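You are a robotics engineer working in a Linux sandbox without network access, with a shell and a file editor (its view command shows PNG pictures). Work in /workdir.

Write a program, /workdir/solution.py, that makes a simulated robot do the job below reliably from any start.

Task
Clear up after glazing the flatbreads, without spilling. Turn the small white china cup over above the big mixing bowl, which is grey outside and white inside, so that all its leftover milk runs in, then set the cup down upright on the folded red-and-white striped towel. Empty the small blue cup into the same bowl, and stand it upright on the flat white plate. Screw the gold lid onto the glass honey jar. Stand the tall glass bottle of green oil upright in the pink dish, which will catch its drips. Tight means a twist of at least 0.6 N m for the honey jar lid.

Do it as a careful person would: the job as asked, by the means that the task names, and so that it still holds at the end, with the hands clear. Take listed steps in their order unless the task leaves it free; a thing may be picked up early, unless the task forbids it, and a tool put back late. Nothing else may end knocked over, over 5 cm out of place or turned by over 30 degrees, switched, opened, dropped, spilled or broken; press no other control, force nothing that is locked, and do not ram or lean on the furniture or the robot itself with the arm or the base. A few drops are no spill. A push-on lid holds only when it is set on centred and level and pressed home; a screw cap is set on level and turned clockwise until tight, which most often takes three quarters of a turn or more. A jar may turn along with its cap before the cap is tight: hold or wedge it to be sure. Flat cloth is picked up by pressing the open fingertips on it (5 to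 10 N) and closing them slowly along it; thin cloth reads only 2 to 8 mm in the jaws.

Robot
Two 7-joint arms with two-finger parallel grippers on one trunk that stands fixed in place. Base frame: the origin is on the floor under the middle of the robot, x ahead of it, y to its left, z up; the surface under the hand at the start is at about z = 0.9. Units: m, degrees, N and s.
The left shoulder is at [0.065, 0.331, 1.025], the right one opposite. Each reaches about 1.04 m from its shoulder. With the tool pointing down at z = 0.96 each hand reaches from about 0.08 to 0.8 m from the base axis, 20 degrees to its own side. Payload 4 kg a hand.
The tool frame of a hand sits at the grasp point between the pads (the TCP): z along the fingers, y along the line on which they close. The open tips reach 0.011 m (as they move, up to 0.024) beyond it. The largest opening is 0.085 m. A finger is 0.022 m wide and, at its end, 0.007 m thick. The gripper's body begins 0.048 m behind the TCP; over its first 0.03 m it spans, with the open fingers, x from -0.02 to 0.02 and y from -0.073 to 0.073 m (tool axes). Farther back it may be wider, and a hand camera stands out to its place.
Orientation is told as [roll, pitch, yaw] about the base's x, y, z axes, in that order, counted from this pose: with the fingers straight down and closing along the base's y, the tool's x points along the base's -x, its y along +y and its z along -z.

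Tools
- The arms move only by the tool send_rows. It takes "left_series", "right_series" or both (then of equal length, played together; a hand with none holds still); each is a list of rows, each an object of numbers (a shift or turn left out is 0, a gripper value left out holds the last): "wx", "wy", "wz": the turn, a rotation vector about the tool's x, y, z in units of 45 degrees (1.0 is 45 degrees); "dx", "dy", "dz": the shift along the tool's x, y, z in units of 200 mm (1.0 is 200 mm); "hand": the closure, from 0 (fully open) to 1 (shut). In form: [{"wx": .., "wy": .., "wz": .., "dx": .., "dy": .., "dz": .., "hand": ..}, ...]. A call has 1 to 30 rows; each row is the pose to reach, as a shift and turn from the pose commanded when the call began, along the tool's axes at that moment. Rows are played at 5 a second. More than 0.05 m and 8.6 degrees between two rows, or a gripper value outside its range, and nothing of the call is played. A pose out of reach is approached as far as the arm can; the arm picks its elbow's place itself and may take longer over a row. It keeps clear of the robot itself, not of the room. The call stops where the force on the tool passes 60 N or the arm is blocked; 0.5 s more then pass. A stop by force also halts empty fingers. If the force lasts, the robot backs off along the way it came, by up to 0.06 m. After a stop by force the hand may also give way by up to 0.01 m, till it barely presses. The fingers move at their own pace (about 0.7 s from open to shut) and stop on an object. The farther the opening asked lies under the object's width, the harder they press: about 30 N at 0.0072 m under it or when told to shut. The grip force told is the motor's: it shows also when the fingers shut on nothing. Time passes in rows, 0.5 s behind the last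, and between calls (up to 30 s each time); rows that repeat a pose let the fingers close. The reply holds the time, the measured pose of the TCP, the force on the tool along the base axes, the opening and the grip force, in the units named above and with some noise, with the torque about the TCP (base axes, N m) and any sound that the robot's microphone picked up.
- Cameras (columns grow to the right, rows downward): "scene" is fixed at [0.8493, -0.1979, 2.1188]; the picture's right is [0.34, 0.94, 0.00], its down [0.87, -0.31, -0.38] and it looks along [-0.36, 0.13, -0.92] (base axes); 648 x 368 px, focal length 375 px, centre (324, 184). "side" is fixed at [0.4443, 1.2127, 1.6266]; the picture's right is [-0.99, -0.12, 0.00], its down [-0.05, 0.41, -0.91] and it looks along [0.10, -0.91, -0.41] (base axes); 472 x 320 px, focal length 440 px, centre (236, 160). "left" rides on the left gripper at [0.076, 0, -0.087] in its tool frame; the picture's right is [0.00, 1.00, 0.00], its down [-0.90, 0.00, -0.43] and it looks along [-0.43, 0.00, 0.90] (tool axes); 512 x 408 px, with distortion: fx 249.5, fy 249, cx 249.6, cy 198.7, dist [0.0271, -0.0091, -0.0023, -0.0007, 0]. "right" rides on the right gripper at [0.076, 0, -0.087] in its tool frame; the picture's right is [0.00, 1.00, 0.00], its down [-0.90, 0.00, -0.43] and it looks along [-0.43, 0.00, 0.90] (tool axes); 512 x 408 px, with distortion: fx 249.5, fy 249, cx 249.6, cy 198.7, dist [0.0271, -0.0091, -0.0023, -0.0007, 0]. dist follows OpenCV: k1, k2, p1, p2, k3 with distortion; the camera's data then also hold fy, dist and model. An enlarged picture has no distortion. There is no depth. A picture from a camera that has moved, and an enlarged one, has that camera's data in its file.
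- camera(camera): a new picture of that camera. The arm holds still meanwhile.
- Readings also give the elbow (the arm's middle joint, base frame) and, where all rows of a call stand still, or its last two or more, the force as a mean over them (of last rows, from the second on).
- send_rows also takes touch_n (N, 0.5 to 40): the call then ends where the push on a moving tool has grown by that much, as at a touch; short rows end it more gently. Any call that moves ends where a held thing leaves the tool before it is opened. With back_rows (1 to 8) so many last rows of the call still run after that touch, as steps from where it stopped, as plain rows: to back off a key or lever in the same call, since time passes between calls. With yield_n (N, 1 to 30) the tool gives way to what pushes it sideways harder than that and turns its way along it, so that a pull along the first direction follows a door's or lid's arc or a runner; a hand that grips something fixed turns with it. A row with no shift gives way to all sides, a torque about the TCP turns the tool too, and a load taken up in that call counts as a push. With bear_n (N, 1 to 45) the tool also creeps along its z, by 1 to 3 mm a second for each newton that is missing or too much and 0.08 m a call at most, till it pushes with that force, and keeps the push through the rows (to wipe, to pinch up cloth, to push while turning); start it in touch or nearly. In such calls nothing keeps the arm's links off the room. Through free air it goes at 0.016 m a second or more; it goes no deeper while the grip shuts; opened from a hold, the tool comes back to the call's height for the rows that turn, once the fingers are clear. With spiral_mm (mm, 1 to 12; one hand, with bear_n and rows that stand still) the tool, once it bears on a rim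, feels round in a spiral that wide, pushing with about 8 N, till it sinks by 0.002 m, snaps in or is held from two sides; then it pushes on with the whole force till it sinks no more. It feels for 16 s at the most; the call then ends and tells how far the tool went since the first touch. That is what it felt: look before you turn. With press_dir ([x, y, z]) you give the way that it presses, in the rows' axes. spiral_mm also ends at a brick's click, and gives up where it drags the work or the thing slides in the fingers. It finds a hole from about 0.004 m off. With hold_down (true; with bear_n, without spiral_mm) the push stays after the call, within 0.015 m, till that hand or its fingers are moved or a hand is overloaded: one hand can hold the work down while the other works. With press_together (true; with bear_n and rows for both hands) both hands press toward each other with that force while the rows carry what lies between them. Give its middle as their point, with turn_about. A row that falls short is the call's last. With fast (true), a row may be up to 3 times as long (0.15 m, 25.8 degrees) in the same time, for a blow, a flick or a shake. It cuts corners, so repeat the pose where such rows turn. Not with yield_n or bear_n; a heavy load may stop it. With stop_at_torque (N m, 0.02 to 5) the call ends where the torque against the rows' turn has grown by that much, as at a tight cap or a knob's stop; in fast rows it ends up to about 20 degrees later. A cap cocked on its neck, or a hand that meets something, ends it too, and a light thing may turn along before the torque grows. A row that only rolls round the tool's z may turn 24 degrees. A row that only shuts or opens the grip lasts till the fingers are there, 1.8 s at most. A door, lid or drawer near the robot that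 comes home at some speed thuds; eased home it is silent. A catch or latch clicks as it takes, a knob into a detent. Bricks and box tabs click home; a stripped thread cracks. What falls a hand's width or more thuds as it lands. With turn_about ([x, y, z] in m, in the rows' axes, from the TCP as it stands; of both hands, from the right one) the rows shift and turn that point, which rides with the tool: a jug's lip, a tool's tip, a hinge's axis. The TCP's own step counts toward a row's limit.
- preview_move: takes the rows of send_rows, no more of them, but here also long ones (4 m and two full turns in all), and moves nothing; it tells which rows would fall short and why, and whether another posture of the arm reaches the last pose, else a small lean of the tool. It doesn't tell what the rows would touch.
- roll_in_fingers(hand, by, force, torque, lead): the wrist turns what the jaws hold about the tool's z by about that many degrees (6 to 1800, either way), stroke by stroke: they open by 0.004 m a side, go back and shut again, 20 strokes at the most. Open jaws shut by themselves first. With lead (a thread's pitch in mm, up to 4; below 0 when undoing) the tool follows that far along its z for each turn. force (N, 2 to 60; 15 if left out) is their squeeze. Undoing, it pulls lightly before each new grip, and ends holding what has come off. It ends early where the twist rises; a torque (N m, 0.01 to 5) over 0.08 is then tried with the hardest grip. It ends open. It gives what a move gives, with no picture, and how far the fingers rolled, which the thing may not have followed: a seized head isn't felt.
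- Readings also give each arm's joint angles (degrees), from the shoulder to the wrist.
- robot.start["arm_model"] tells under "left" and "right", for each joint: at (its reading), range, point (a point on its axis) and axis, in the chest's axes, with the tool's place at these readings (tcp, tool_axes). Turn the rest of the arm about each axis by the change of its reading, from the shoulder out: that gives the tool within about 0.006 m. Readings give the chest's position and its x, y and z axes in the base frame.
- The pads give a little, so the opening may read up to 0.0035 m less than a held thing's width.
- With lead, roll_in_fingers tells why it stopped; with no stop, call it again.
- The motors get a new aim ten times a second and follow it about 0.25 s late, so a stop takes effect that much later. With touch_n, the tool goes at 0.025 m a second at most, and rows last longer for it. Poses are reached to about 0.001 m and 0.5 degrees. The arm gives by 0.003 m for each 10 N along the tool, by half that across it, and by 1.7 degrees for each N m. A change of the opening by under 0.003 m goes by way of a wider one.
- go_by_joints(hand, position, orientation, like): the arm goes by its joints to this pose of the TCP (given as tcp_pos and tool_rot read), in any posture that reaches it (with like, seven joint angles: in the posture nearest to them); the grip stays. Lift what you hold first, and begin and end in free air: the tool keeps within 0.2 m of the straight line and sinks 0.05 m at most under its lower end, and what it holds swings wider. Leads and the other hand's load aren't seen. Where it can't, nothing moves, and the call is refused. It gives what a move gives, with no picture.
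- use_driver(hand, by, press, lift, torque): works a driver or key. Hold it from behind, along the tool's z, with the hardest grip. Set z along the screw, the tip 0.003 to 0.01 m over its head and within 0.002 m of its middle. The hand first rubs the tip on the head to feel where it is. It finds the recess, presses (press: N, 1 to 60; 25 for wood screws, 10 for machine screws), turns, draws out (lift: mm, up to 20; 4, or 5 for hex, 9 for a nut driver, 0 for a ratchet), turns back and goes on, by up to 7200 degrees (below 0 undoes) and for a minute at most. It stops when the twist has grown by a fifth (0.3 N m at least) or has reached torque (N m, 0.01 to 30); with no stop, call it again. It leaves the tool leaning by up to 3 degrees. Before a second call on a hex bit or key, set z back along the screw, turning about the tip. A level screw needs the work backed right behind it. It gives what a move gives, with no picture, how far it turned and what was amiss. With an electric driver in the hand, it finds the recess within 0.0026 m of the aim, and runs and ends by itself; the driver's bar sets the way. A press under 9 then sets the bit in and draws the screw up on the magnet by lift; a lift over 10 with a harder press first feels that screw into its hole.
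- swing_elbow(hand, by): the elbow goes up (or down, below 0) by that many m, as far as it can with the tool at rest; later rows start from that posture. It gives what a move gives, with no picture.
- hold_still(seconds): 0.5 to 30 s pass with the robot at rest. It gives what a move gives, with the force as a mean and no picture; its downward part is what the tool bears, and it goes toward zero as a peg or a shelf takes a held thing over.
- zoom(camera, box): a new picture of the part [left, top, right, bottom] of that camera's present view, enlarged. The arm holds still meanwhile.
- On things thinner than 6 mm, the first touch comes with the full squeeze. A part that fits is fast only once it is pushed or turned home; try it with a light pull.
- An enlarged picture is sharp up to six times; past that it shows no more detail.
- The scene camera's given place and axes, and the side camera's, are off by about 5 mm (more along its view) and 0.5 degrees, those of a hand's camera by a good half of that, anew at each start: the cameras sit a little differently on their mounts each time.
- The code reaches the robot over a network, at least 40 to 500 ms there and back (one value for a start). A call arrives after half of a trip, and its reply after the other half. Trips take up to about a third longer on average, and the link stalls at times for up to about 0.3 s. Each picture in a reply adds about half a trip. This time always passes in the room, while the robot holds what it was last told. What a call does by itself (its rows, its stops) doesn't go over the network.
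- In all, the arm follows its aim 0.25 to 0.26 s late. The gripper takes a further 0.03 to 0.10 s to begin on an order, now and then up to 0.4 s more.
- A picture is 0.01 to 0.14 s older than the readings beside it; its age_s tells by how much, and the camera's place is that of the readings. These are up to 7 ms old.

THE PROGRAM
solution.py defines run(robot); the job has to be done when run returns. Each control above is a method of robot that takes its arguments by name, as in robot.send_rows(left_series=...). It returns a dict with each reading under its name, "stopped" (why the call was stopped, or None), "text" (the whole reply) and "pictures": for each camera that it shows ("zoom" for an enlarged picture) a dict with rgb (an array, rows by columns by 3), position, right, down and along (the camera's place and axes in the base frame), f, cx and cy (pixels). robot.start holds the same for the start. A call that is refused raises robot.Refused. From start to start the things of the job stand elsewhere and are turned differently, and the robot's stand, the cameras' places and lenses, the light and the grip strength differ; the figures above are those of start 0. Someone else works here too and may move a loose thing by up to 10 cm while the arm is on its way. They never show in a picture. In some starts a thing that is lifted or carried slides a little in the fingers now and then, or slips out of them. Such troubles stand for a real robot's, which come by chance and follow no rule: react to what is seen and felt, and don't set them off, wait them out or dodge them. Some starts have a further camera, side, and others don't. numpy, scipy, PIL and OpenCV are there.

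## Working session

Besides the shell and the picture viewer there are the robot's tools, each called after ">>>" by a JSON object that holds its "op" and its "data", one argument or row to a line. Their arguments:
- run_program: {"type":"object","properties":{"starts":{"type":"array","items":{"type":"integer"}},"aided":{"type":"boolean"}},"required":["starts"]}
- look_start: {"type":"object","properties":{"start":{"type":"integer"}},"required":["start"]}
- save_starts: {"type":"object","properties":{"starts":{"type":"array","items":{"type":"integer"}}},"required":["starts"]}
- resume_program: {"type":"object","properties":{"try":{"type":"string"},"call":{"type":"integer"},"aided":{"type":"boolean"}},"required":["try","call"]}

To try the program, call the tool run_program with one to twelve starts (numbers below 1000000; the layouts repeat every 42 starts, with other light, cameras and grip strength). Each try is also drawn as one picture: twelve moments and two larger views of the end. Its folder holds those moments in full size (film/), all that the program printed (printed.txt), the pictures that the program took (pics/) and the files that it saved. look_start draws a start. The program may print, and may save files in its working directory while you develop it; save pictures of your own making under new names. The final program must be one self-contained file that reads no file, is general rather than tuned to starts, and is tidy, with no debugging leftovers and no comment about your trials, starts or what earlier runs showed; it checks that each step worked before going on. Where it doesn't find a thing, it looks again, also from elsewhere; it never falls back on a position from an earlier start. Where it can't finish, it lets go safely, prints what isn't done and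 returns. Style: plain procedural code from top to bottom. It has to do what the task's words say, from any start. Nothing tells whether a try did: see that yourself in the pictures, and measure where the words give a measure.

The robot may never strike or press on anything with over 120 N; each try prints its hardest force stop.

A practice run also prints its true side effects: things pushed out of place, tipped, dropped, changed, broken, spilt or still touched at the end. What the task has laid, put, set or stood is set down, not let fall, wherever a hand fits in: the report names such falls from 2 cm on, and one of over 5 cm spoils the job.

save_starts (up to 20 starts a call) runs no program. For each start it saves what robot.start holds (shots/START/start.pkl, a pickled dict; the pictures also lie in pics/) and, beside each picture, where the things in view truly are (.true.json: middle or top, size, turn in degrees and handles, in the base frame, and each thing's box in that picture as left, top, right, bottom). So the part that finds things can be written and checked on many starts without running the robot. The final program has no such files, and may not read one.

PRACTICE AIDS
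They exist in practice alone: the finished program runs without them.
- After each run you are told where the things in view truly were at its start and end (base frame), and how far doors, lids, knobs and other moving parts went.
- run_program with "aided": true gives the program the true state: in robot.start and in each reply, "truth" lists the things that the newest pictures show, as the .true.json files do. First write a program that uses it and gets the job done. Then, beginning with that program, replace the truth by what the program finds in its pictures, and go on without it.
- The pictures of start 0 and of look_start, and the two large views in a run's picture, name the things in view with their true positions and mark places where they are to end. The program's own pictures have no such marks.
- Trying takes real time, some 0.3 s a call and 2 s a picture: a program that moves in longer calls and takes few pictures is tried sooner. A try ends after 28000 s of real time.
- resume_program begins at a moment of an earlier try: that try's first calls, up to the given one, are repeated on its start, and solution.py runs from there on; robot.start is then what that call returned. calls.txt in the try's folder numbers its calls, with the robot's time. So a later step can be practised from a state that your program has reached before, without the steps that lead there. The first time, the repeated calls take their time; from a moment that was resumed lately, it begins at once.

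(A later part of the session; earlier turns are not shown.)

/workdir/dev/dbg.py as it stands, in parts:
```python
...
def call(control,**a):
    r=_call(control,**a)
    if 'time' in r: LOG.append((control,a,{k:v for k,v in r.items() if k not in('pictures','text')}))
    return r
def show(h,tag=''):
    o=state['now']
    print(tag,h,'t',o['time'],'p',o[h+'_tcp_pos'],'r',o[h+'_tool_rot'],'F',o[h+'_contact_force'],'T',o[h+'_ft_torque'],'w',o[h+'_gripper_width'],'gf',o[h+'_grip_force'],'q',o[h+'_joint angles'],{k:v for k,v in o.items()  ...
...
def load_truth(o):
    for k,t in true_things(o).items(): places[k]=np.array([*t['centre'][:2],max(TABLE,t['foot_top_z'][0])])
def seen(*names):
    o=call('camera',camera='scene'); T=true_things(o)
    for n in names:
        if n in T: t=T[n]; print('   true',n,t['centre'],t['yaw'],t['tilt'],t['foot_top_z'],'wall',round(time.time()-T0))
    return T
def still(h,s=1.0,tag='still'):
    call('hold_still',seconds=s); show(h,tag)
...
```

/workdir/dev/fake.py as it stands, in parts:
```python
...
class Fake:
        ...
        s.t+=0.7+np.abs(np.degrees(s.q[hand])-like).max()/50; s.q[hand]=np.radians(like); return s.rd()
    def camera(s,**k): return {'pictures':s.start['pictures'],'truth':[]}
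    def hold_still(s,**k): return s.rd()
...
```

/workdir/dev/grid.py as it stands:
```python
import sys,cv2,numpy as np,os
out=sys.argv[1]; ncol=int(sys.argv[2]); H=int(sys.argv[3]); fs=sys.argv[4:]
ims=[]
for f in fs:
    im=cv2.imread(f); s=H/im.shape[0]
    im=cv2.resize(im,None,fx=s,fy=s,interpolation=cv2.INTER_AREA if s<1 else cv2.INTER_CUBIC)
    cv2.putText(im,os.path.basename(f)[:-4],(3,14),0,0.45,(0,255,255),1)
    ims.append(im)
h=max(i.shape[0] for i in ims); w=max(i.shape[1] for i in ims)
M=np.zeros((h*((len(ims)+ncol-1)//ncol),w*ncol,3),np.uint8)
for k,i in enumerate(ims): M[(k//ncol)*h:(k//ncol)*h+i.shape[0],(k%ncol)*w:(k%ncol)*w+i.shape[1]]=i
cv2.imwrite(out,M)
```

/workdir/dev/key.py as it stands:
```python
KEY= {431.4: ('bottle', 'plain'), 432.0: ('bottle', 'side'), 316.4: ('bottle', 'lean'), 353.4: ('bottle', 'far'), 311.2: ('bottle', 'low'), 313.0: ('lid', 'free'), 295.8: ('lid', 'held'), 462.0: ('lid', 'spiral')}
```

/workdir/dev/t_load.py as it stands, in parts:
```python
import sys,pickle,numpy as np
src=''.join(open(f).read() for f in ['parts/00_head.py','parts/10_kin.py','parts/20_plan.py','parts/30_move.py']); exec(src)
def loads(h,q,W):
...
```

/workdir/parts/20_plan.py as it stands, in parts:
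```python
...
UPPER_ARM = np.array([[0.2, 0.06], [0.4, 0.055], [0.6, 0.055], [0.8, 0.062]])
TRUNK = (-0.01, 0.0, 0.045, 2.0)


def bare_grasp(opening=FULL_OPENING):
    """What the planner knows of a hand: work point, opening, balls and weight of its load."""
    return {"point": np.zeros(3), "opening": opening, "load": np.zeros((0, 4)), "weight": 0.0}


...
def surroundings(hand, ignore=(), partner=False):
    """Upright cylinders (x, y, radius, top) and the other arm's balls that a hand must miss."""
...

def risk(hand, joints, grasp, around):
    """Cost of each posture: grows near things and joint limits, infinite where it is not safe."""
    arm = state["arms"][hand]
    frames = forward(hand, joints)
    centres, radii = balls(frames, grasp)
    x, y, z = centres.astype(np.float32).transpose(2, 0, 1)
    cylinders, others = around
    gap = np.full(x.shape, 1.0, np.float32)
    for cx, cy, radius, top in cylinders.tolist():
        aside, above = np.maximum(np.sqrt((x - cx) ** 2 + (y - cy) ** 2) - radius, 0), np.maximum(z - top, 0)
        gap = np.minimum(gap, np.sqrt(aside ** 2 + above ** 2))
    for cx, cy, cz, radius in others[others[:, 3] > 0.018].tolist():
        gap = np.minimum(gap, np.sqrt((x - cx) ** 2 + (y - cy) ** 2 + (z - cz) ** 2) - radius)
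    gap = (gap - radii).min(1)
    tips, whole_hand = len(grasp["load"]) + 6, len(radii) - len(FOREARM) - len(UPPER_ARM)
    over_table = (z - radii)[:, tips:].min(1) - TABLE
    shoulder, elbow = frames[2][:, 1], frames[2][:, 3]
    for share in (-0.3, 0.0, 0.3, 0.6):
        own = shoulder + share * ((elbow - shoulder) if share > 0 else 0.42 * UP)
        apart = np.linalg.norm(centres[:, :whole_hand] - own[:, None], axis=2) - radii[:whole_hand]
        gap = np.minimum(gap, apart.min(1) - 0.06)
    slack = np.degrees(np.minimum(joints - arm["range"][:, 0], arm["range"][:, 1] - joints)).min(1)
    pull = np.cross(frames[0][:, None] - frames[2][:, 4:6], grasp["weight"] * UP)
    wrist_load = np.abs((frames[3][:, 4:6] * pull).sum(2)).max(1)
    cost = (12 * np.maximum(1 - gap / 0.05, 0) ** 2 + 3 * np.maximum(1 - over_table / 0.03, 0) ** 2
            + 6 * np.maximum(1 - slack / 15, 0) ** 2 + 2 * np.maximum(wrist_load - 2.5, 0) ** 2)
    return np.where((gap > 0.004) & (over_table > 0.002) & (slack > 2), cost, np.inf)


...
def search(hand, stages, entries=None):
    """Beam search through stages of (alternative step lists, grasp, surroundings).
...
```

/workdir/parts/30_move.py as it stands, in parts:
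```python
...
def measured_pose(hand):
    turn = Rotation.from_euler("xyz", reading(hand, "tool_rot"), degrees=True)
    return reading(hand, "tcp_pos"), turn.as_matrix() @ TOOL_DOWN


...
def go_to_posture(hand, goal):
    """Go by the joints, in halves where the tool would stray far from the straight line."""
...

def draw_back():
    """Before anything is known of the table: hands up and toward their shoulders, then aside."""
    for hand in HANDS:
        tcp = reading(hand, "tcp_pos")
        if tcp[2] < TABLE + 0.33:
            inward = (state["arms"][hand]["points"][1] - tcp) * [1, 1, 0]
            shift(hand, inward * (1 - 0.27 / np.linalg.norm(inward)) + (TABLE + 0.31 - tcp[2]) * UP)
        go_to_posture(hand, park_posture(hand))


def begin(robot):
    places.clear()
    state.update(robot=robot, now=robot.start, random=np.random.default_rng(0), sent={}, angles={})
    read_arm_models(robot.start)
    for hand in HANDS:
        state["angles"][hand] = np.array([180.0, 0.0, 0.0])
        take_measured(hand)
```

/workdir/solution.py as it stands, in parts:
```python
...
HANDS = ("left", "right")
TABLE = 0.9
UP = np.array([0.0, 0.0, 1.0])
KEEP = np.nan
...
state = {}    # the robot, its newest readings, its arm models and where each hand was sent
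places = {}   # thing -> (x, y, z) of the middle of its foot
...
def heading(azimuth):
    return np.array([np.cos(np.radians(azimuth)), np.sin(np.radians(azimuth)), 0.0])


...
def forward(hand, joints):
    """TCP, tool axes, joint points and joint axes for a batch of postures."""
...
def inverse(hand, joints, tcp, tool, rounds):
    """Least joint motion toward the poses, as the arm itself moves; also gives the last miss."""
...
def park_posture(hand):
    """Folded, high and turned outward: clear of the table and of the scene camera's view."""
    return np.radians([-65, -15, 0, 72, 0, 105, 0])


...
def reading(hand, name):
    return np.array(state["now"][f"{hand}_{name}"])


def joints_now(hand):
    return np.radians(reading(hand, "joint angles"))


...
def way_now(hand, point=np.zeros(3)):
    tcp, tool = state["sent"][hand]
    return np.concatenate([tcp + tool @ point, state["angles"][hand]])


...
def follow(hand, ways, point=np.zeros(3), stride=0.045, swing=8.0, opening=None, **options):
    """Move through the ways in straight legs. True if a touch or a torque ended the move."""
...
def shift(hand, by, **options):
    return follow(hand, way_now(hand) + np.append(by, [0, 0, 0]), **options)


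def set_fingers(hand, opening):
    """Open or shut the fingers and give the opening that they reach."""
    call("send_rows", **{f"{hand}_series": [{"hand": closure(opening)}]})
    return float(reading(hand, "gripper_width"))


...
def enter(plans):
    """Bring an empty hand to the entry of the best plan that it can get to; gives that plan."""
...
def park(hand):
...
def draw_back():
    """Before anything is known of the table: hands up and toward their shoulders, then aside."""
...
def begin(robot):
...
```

View /workdir/v/a.png

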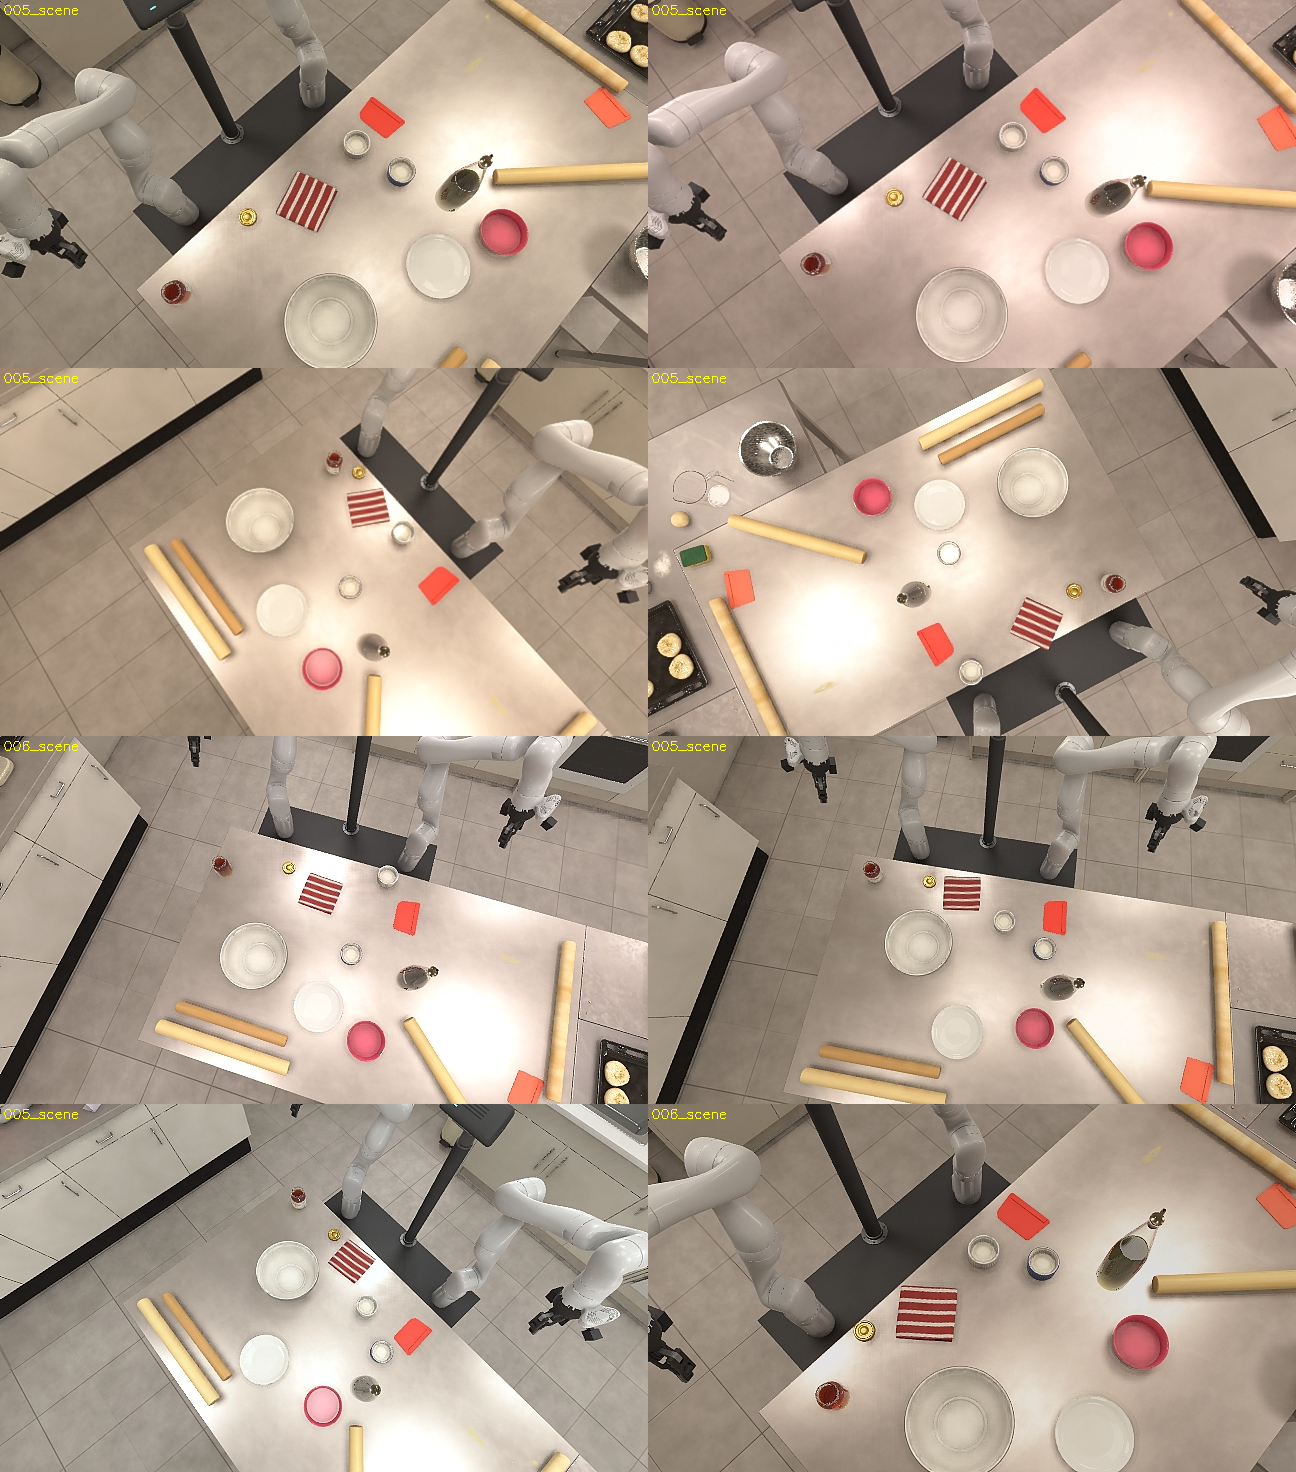

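```bash
cd /workdir; python3 dev/grid.py v/a.png 3 408 runs/011_start44/pics/{009_right,010_zoom,016_right,017_zoom,024_left,033_right}.png runs/011_start1/pics/{009_left,011_zoom,026_left}.png runs/011_start15/pics/009_left.png runs/011_start21/pics/018_zoom.png runs/011_start21/pics/011_zoom.png
```

```text
[ WARN:0@0.060] global loadsave.cpp:275 findDecoder imread_('runs/011_start15/pics/009_left.png'): can't open/read file: check file path/integrity
Traceback (most recent call last):
  File "/workdir/dev/grid.py", line 5, in <module>
    im=cv2.imread(f); s=H/im.shape[0]
                          ^^^^^^^^
AttributeError: 'NoneType' object has no attribute 'shape'
```

View /workdir/v/a.png

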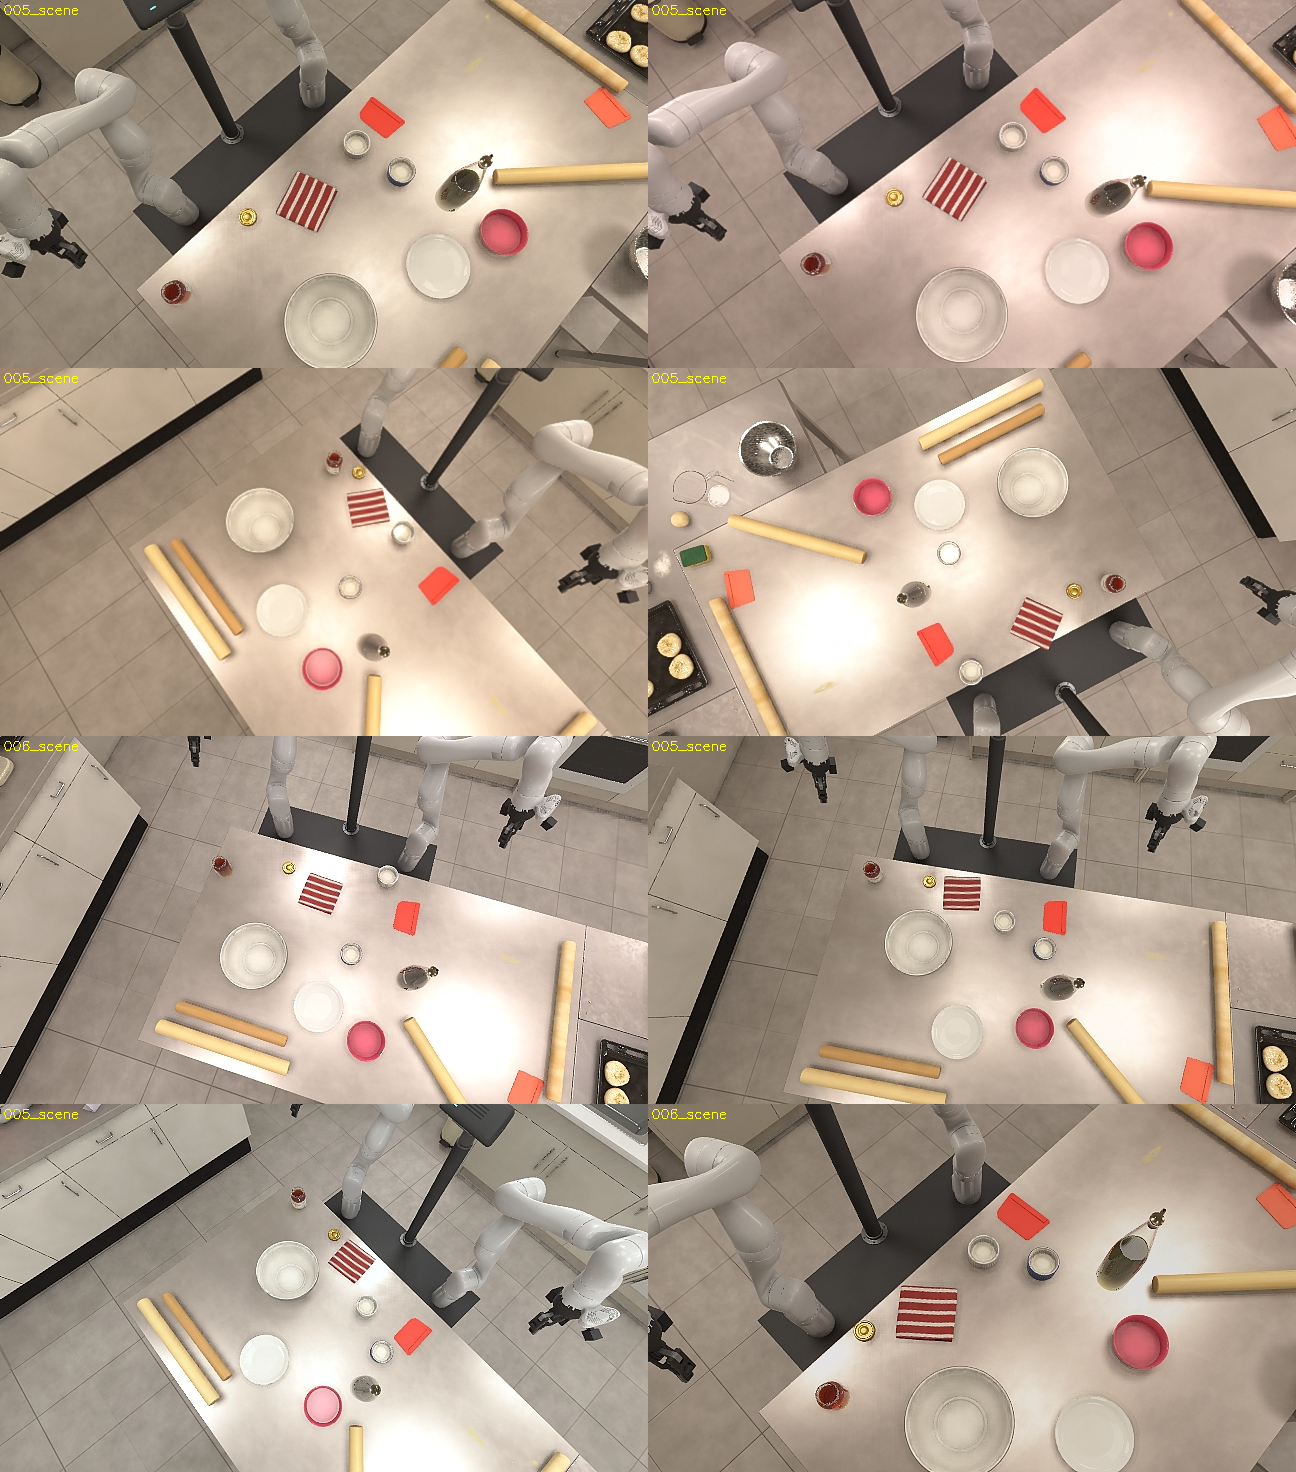

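```bash
cd /workdir; python3 dev/grid.py v/a.png 3 408 runs/011_start44/pics/{009_right,010_zoom,016_right,017_zoom,024_left,033_right}.png runs/011_start1/pics/{009_left,011_zoom,026_left}.png $(ls runs/011_start15/pics/*left.png | sed -n 2p) $(ls runs/011_start21/pics/*zoom.png | head -2) && echo ok
```

```text
ok
```

View /workdir/v/a.png

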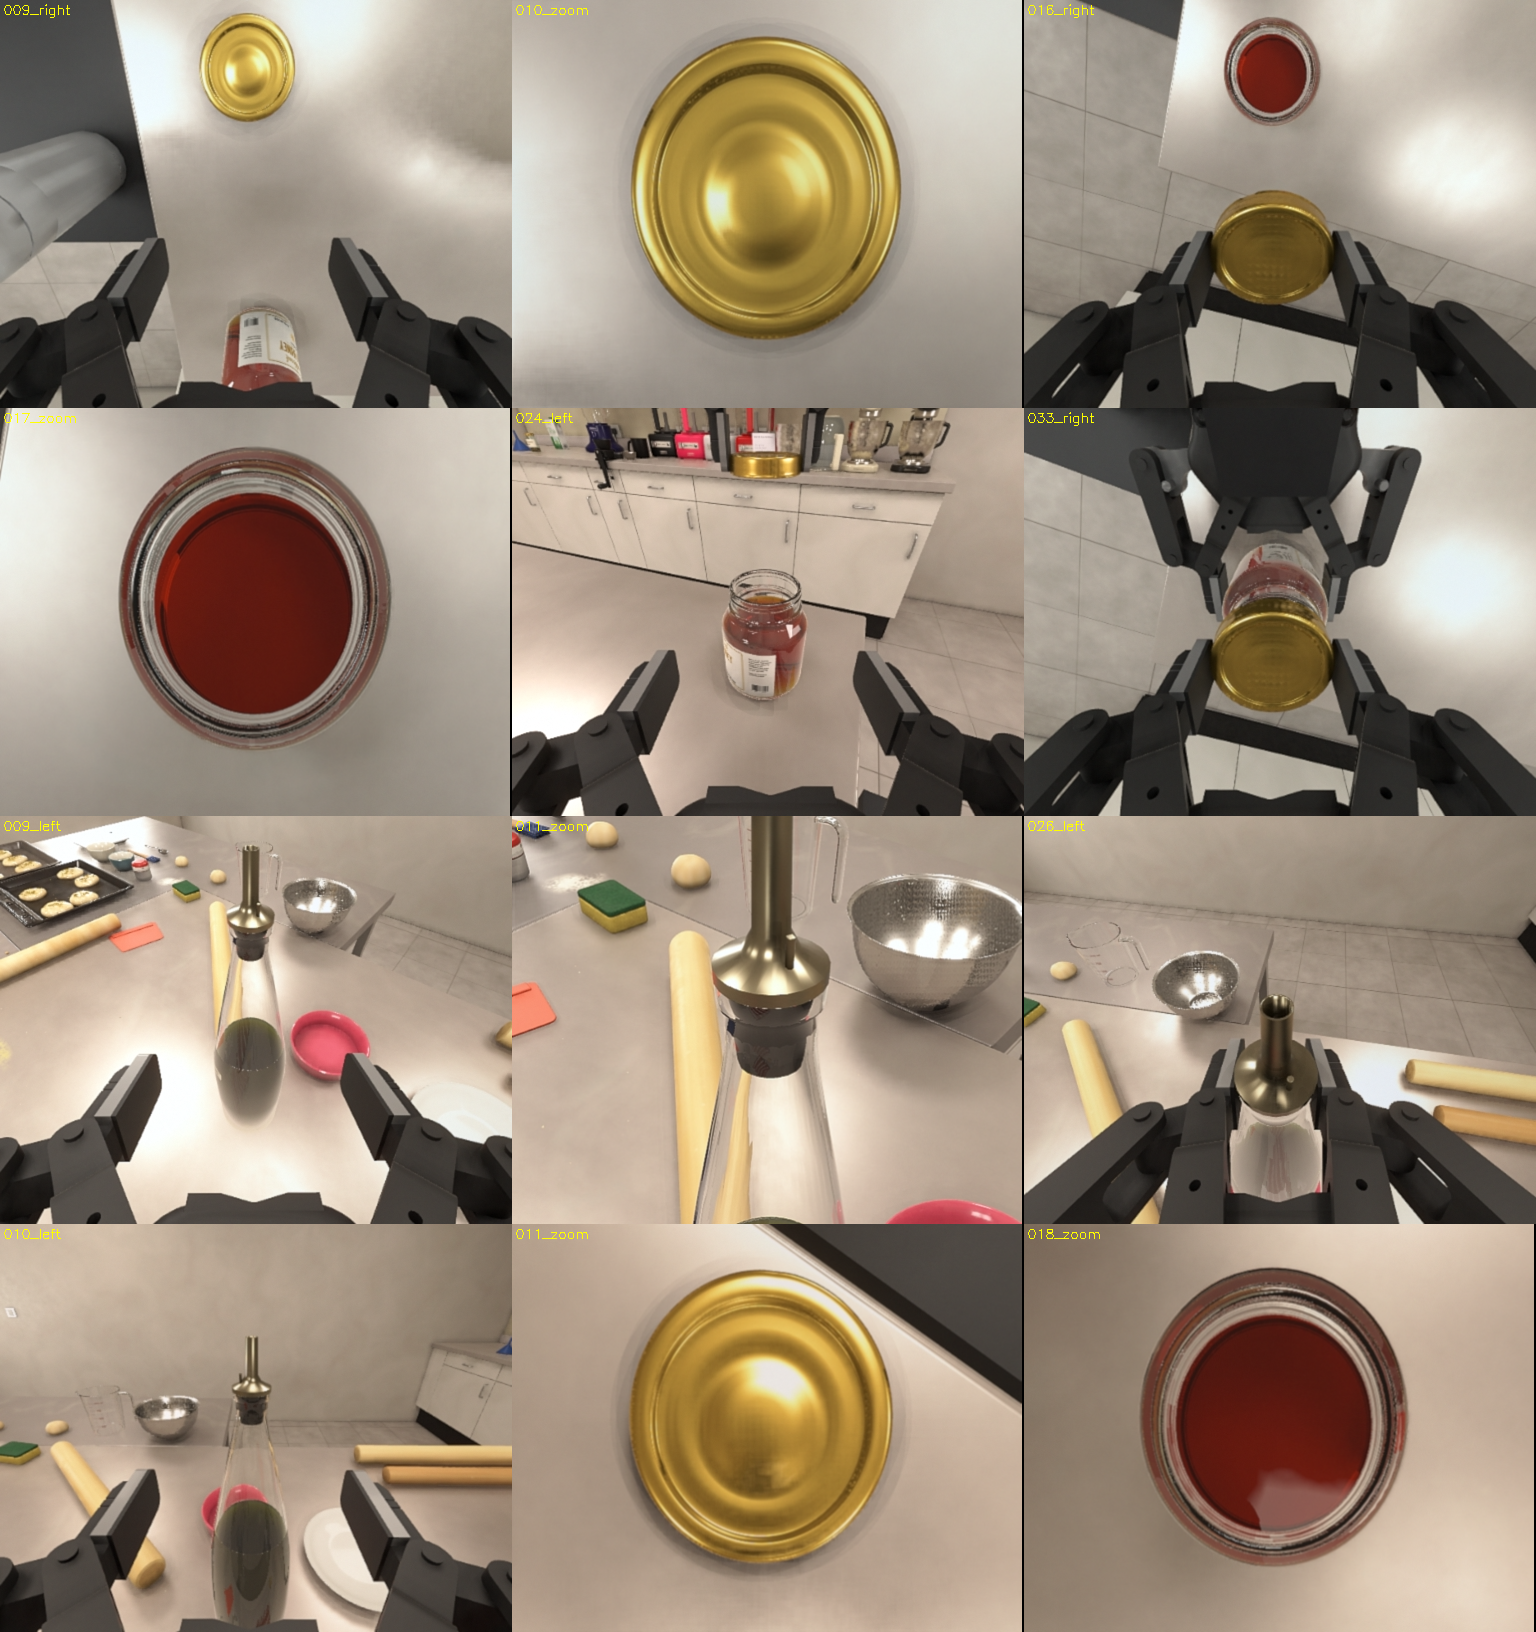

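```bash
cd /workdir; python3 - <<'E'
s=open('parts/20_plan.py').read()
old=s[s.index("    pull = np.cross(frames[0]"):s.index("    return np.where((gap > 0.004)")]
new='''    strain = np.abs(joint_loads(frames, grasp["weight"])) / JOINT_STRENGTH
    cost = (12 * np.maximum(1 - gap / 0.05, 0) ** 2 + 3 * np.maximum(1 - over_table / 0.03, 0) ** 2
            + 6 * np.maximum(1 - slack / 15, 0) ** 2 + 150 * (np.maximum(strain - 0.75, 0) ** 2).sum(1))
'''
s=s.replace(old,new)
s=s.replace('''def risk(hand''','''def joint_loads(frames, weight):
    """Torque of the arm's own weight and of its load on each joint."""
    tcp, _, points, axes = frames
    moments = np.zeros_like(points)
    for centre, force, joints in ((points[:, 3], 19.4, 3), (points[:, 5], 19.3, 5), (tcp, 10.0 + weight, 6)):
        moments[:, :joints] += force * (centre[:, None] - points[:, :joints])
    return moments[..., 0] * axes[..., 1] - moments[..., 1] * axes[..., 0]


def risk(hand''')
s=s.replace('''TRUNK = (-0.01, 0.0, 0.045, 2.0)
''','''TRUNK = (-0.01, 0.0, 0.045, 2.0)
JOINT_STRENGTH = np.array([38.0, 38.0, 38.0, 38.0, 8.0, 8.0, 8.0])
''')
open('parts/20_plan.py','w').write(s)
E
cat > dev/e5.py <<'E'
def L(h,W=16.3): return joint_loads(forward(h,joints_now(h)[None]),W)[0].round(1)
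def take_bottle(goal,z_carry=1.295):
    b=places['bottle']; z=1.238; h='left'; plans=[]
    g=bare_grasp(); held=dict(g,weight=16.3,opening=0.03); ar=surroundings(h,('bottle',))
    for az in range(-80,81,20):
      for lean in (75,90):
        e=np.array([[*(b[:2]-0.11*heading(az)[:2]),z,az,lean,0]])
        plans+=search(h,[([[[*b[:2],z,0,KEEP,KEEP]]],g,ar),([[[KEEP,KEEP,z_carry,0,KEEP,KEEP],[*goal[:2],KEEP,t,KEEP,KEEP]] for t in range(-90,91,15)],held,ar)],e)
    pl=enter(plans); print(pl)
    follow(h,pl['legs'][0],stride=0.025); set_fingers(h,0); show(h,'gripped')
    follow(h,pl['legs'][1][0],stride=0.012); return pl['legs'][1][1]
def limit(mode):
    h='left'; sh=state['arms'][h]['points'][1]; d=places['dish']; u=(d-sh)*[1,1,0]; u/=np.linalg.norm(u)
    over=take_bottle(sh+0.90*u); near=over-[*(0.08*u),0,0,0]
    follow(h,near,stride=0.02,swing=5); show(h,'near'); print(L(h))
    for k in range(14):
        try: shift(h,0.01*u,stride=0.005); call('hold_still',seconds=1.0)
        except Trouble as t: print(t)
        print('r %.3f'%np.linalg.norm((reading(h,'tcp_pos')-sh)[:2]),'err',((reading(h,'tcp_pos')-state['sent'][h][0])*1000).round(1),L(h),reading(h,'contact_force'))
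        if reading(h,'tcp_pos')[2]<1.289: break
    follow(h,near,stride=0.01); show(h,'back')
def pull(dist):
    d=places['dish'].copy(); sh=state['arms']['left']['points'][1]; u=(d-sh)*[1,1,0]; u/=np.linalg.norm(u); plans=[]
    to=d-dist*u
    for h in HANDS:
      for side in (1,-1):
        g=dict(bare_grasp(0.034),point=np.array([0,side*0.071,0.])); ar=surroundings(h,('dish',))
        e=np.array([[*d[:2],1.0,a,l,0] for a in range(-90,91,10) for l in (50,60,70)])
        plans+=[dict(p,grasp=g) for p in search(h,[([[[KEEP,KEEP,0.939,0,0+KEEP,KEEP]]],g,ar),([[[*to[:2],KEEP,0,KEEP,KEEP]]],g,ar),([[[KEEP,KEEP,1.0,0,KEEP,KEEP]]],g,ar)],e)]
    pl=enter(plans); print(pl); h=pl['hand']; P=pl['grasp']['point']
    set_fingers(h,0.034); call('camera',camera=h)
    print(follow(h,pl['legs'][0],P,stride=0.005,touch_n=6)); show(h,'down'); set_fingers(h,0); show(h,'pinch'); seen('dish'); call('camera',camera=h)
    follow(h,way_now(h,P)+[*(-dist*u),0,0,0],P,stride=0.01); show(h,'pulled'); seen('dish'); set_fingers(h,0.034); shift(h,0.07*UP); seen('dish'); set_fingers(h,1)
    park(h); load_truth(call('camera',camera='scene')); return d
def pullonly(dist): pull(dist)
def pullpush(dist):
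    home=pull(dist); d=places['dish'].copy(); h='left'
    over=take_bottle(d,1.30); follow(h,over,stride=0.02,swing=5); print(L(h)); shift(h,-0.04*UP,stride=0.01)
    shift(h,-0.03*UP,stride=0.004,touch_n=14); show(h,'touch'); set_fingers(h,1); shift(h,-0.1*heading(over[3]),stride=0.025); seen('bottle','dish')
    places['bottle']=d.copy(); u=home-d; az=np.degrees(np.arctan2(u[1],u[0])); plans=[]
    for h in HANDS:
        g=bare_grasp(); ar=surroundings(h,('dish','bottle'))
        e=np.array([[*(d-0.11*heading(az))[:2],1.0,az,l,0] for l in (50,55,60,65,70)])
        plans+=search(h,[([[[KEEP,KEEP,0.925,0,KEEP,KEEP]]],g,ar),([[[*(home-0.07*heading(az))[:2],KEEP,0,KEEP,KEEP]]],g,ar)],e)
    pl=enter(plans); print(pl); h=pl['hand']; call('camera',camera=h)
    follow(h,pl['legs'][0],stride=0.02); a,b=pl['legs'][0][0],pl['legs'][1][0]
    for k in range(1,5): follow(h,a+(b-a)*k/4,stride=0.006); show(h,'push'); seen('dish','bottle')
    call('camera',camera=h); shift(h,-0.05*heading(az)+0.03*UP); seen('dish','bottle')
def jarmove(dist):
    h='right'; j=places['jar']; G=bare_grasp(); ar=surroundings(h,('jar',))
    pl=enter(search(h,[([[[KEEP,KEEP,1.0,0,0,0]]],G,ar)],np.array([[*j[:2],1.06,a,0,0] for a in range(0,360,30)])))
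    follow(h,pl['legs'][0],stride=0.02); set_fingers(h,0); show(h,'neck'); shift(h,0.015*UP); still(h); shift(h,[0,dist,0],stride=0.02); shift(h,-0.03*UP,stride=0.004,touch_n=4); set_fingers(h,1); shift(h,0.08*UP); seen('jar')
def run(robot):
    begin(robot); load_truth(robot.start)
    fn,mode=KEY[robot.start['pictures']['scene']['f']]; print(fn,mode)
    try:
        draw_back(); load_truth(call('camera',camera='scene'))
        globals()[fn](mode)
    finally: pickle.dump(LOG,open('log.pkl','wb'))
E
python3 - <<'E'
import pickle
M={11:('limit',0),17:('limit',0),35:('pullonly',0.12),39:('pullpush',0.11),27:('pullpush',0.17),8:('pullpush',0.075),59:('pullpush',0.13),10:('jarmove',0.13)}
open('/workdir/dev/key.py','w').write('KEY='+repr({pickle.load(open(f'/workdir/shots/{s}/start.pkl','rb'))['pictures']['scene']['f']:m for s,m in M.items()})+'\n')
E
cat dev/key.py; cat parts/00* parts/10* parts/20* parts/30* dev/dbg.py dev/key.py dev/e5.py > solution.py
sed -i "s/'truth':\[\]}/'truth':s.start['truth']}/" dev/fake.py
for s in 11 17 35 39 27 8 59 10; do echo == $s; python3 dev/fake.py solution.py $s 2>&1 | grep -E "short|rror|Trouble|cost|cpu|^r " | cut -c1-250 | head -8; done
```

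```text
KEY={353.4: ('limit', 0), 302.2: ('limit', 0), 436.7: ('pullonly', 0.12), 286.8: ('pullpush', 0.11), 275.4: ('pullpush', 0.17), 252.1: ('pullpush', 0.075), 312.2: ('pullpush', 0.13), 327.3: ('jarmove', 0.13)}
== 11
{'hand': 'left', 'cost': np.float64(38.1675002216091), 'posture': array([ 1.279, -0.93 ,  1.431,  2.008,  2.264, -0.574, -1.287]), 'entry': array([  0.52 ,   0.406,   1.238, -40.   ,  90.   ,   0.   ]), 'legs': [array([[  0.604,   0.335,   1.238, -40
r 0.830 err [-0.  0.  0.] [  0.  -31.6  17.6   9.4  -3.5   3.1  -0. ] [ 0.5 -0.2  0. ]
r 0.840 err [-0. -0.  0.] [  0.  -32.4  17.4   9.4  -3.3   3.2  -0. ] [ 0.5 -0.2  0. ]
r 0.850 err [-0. -0.  0.] [  0.  -33.2  17.1   9.4  -3.1   3.4  -0. ] [ 0.5 -0.2  0. ]
r 0.860 err [-0.  0.  0.] [  0.  -34.1  16.8   9.5  -2.9   3.6  -0. ] [ 0.5 -0.2  0. ]
r 0.870 err [-0.  0.  0.] [  0.  -34.9  16.5   9.5  -2.7   3.9  -0. ] [ 0.5 -0.2  0. ]
r 0.880 err [-0. -0.  0.] [  0.  -35.8  16.1   9.6  -2.5   4.2  -0. ] [ 0.5 -0.2  0. ]
r 0.890 err [-0.  0.  0.] [  0.  -36.7  15.6   9.8  -2.2   4.5  -0. ] [ 0.5 -0.2  0. ]
== 17
{'hand': 'left', 'cost': np.float64(42.3006723702198), 'posture': array([-1.328,  1.02 , -1.705,  1.892, -0.677,  0.465,  1.699]), 'entry': array([  0.548,   0.233,   1.238, -60.   ,  90.   ,   0.   ]), 'legs': [array([[  0.603,   0.138,   1.238, -60
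r 0.830 err [ 0. -0.  0.] [ 0.  33.5 15.  11.6 -5.  -0.9 -0. ] [-0.3  0.1  0.3]
r 0.840 err [-0.  0.  0.] [ 0.  34.4 14.8 11.4 -4.8 -1.1 -0. ] [-0.3  0.1  0.3]
r 0.850 err [ 0. -0.  0.] [ 0.  35.2 14.6 11.3 -4.7 -1.3 -0. ] [-0.3  0.1  0.3]
r 0.860 err [0. 0. 0.] [ 0.  36.  14.3 11.2 -4.6 -1.5 -0. ] [-0.3  0.1  0.3]
r 0.870 err [-0.  0.  0.] [ 0.  36.8 14.  11.1 -4.4 -1.7 -0. ] [-0.3  0.1  0.3]
r 0.880 err [-0. -0.  0.] [ 0.  37.7 13.6 10.9 -4.2 -1.9 -0. ] [-0.3  0.1  0.3]
r 0.890 err [0. 0. 0.] [ 0.  38.5 13.2 10.8 -4.  -2.2 -0. ] [-0.3  0.1  0.3]
== 35
{'hand': 'left', 'cost': np.float64(16.00759112562211), 'posture': array([-0.233,  1.13 , -0.702,  0.778,  0.819,  0.348, -0.208]), 'entry': array([  0.978,   0.227,   1.   , -10.   ,  60.   ,   0.   ]), 'legs': [array([[  0.978,   0.227,   0.939, -1
cpu 0.4705197811126709
== 39
{'hand': 'left', 'cost': np.float64(17.410789938784063), 'posture': array([ 0.323,  1.17 ,  0.626,  0.772,  0.663,  0.408, -1.374]), 'entry': array([ 1.021,  0.325,  1.   , 30.   , 70.   ,  0.   ]), 'legs': [array([[ 1.021,  0.325,  0.939, 30.   , 70
{'hand': 'left', 'cost': np.float64(75.97986056029733), 'posture': array([ 1.214, -1.033,  1.269,  2.106, -1.   ,  0.108,  1.965]), 'entry': array([  0.539,   0.483,   1.238, -20.   ,  90.   ,   0.   ]), 'legs': [array([[  0.642,   0.445,   1.238, -2
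{'hand': 'left', 'cost': np.float64(7.219531427847455), 'posture': array([ 2.6  , -1.127,  1.988,  1.367, -0.906, -0.631,  1.701]), 'entry': array([ 0.911,  0.325,  1.   ,  0.   , 65.   ,  0.   ]), 'legs': [array([[ 0.911,  0.325,  0.925,  0.   , 65.
cpu 2.8592529296875
== 27
{'hand': 'right', 'cost': np.float64(31.42556197312051), 'posture': array([ 0.097,  1.264, -0.607,  0.572, -0.374,  0.326,  1.032]), 'entry': array([ 1.009, -0.035,  1.   , 40.   , 70.   ,  0.   ]), 'legs': [array([[ 1.009, -0.035,  0.939, 40.   , 70
    t=time.time(); run(Fake(int(sys.argv[2]))); print('cpu',time.time()-t)
Trouble: no clear way to it
== 8
!!short left [0.] [[  55.   -3.   54.   81.    2.  100. -181.]]
!!short left [0.] [[  58.   -9.   48.   82.    7.  104. -189.]]
{'hand': 'left', 'cost': np.float64(41.79548169446487), 'posture': array([ 0.356,  1.241,  0.074,  0.346,  0.641,  0.699, -0.853]), 'entry': array([ 0.982,  0.204,  1.   , 10.   , 60.   ,  0.   ]), 'legs': [array([[ 0.982,  0.204,  0.939, 10.   , 60.
{'hand': 'left', 'cost': np.float64(52.321035101438454), 'posture': array([ 1.854, -1.001,  1.543,  1.761, -0.878,  0.251,  1.892]), 'entry': array([  0.687,   0.323,   1.238, -40.   ,  90.   ,   0.   ]), 'legs': [array([[  0.771,   0.252,   1.238, -
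{'hand': 'left', 'cost': np.float64(13.548316623924562), 'posture': array([ 2.836, -1.005,  2.155,  1.47 , -0.89 , -0.757,  1.406]), 'entry': array([ 0.872,  0.204,  1.   ,  0.   , 65.   ,  0.   ]), 'legs': [array([[ 0.872,  0.204,  0.925,  0.   , 65
cpu 2.4920897483825684
== 59
{'hand': 'left', 'cost': np.float64(29.25314182610026), 'posture': array([-0.009,  1.295, -0.571,  0.475, -0.606,  0.648,  1.313]), 'entry': array([  1.007,   0.082,   1.   , -50.   ,  70.   ,   0.   ]), 'legs': [array([[  1.007,   0.082,   0.939, -5
{'hand': 'left', 'cost': np.float64(104.22123242651818), 'posture': array([-1.347,  0.812, -1.491,  1.892, -1.072,  0.687,  2.015]), 'entry': array([  0.548,   0.233,   1.238, -60.   ,  90.   ,   0.   ]), 'legs': [array([[  0.603,   0.138,   1.238, -
{'hand': 'left', 'cost': np.float64(6.517651225350023), 'posture': array([ 0.001,  1.198, -1.203,  1.049, -1.066, -0.984,  1.805]), 'entry': array([ 0.897,  0.082,  1.   ,  0.   , 60.   ,  0.   ]), 'legs': [array([[ 0.897,  0.082,  0.925,  0.   , 60.
cpu 2.7389118671417236
== 10
cpu 0.19086337089538574
```

```bash
cd /workdir; python3 - <<'E'
s=open('parts/30_move.py').read()
old=s[s.index("def draw_back"):s.index("def begin")]
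new='''def draw_back():
    """Before anything is known of the table: hands up and toward their shoulders, then aside."""
    for hand in HANDS:
        arm, (tcp, tool) = state["arms"][hand], measured_pose(hand)
        if tcp[2] < TABLE + 0.33:
            inward = (arm["points"][1] - tcp) * [1, 1, 0]
            goal = tcp + inward * (1 - 0.27 / np.linalg.norm(inward)) + (TABLE + 0.32 - tcp[2]) * UP
            joints, _ = inverse(hand, joints_now(hand)[None], goal[None], tool[None], 12)
            go_to_posture(hand, np.clip(joints[0], arm["range"][:, 0] + 0.03, arm["range"][:, 1] - 0.03))
        go_to_posture(hand, park_posture(hand))


'''
s=s.replace(old,new)
open('parts/30_move.py','w').write(s)
E
cat parts/00* parts/10* parts/20* parts/30* dev/dbg.py dev/key.py dev/e5.py > solution.py
for s in 8 10; do echo == $s; python3 dev/fake.py solution.py $s 2>&1 | grep -E "short|rror|Trouble|cpu|^r " | cut -c1-250 | head -8; done
```

```text
== 8
cpu 2.4674341678619385
== 10
cpu 0.20067811012268066
```

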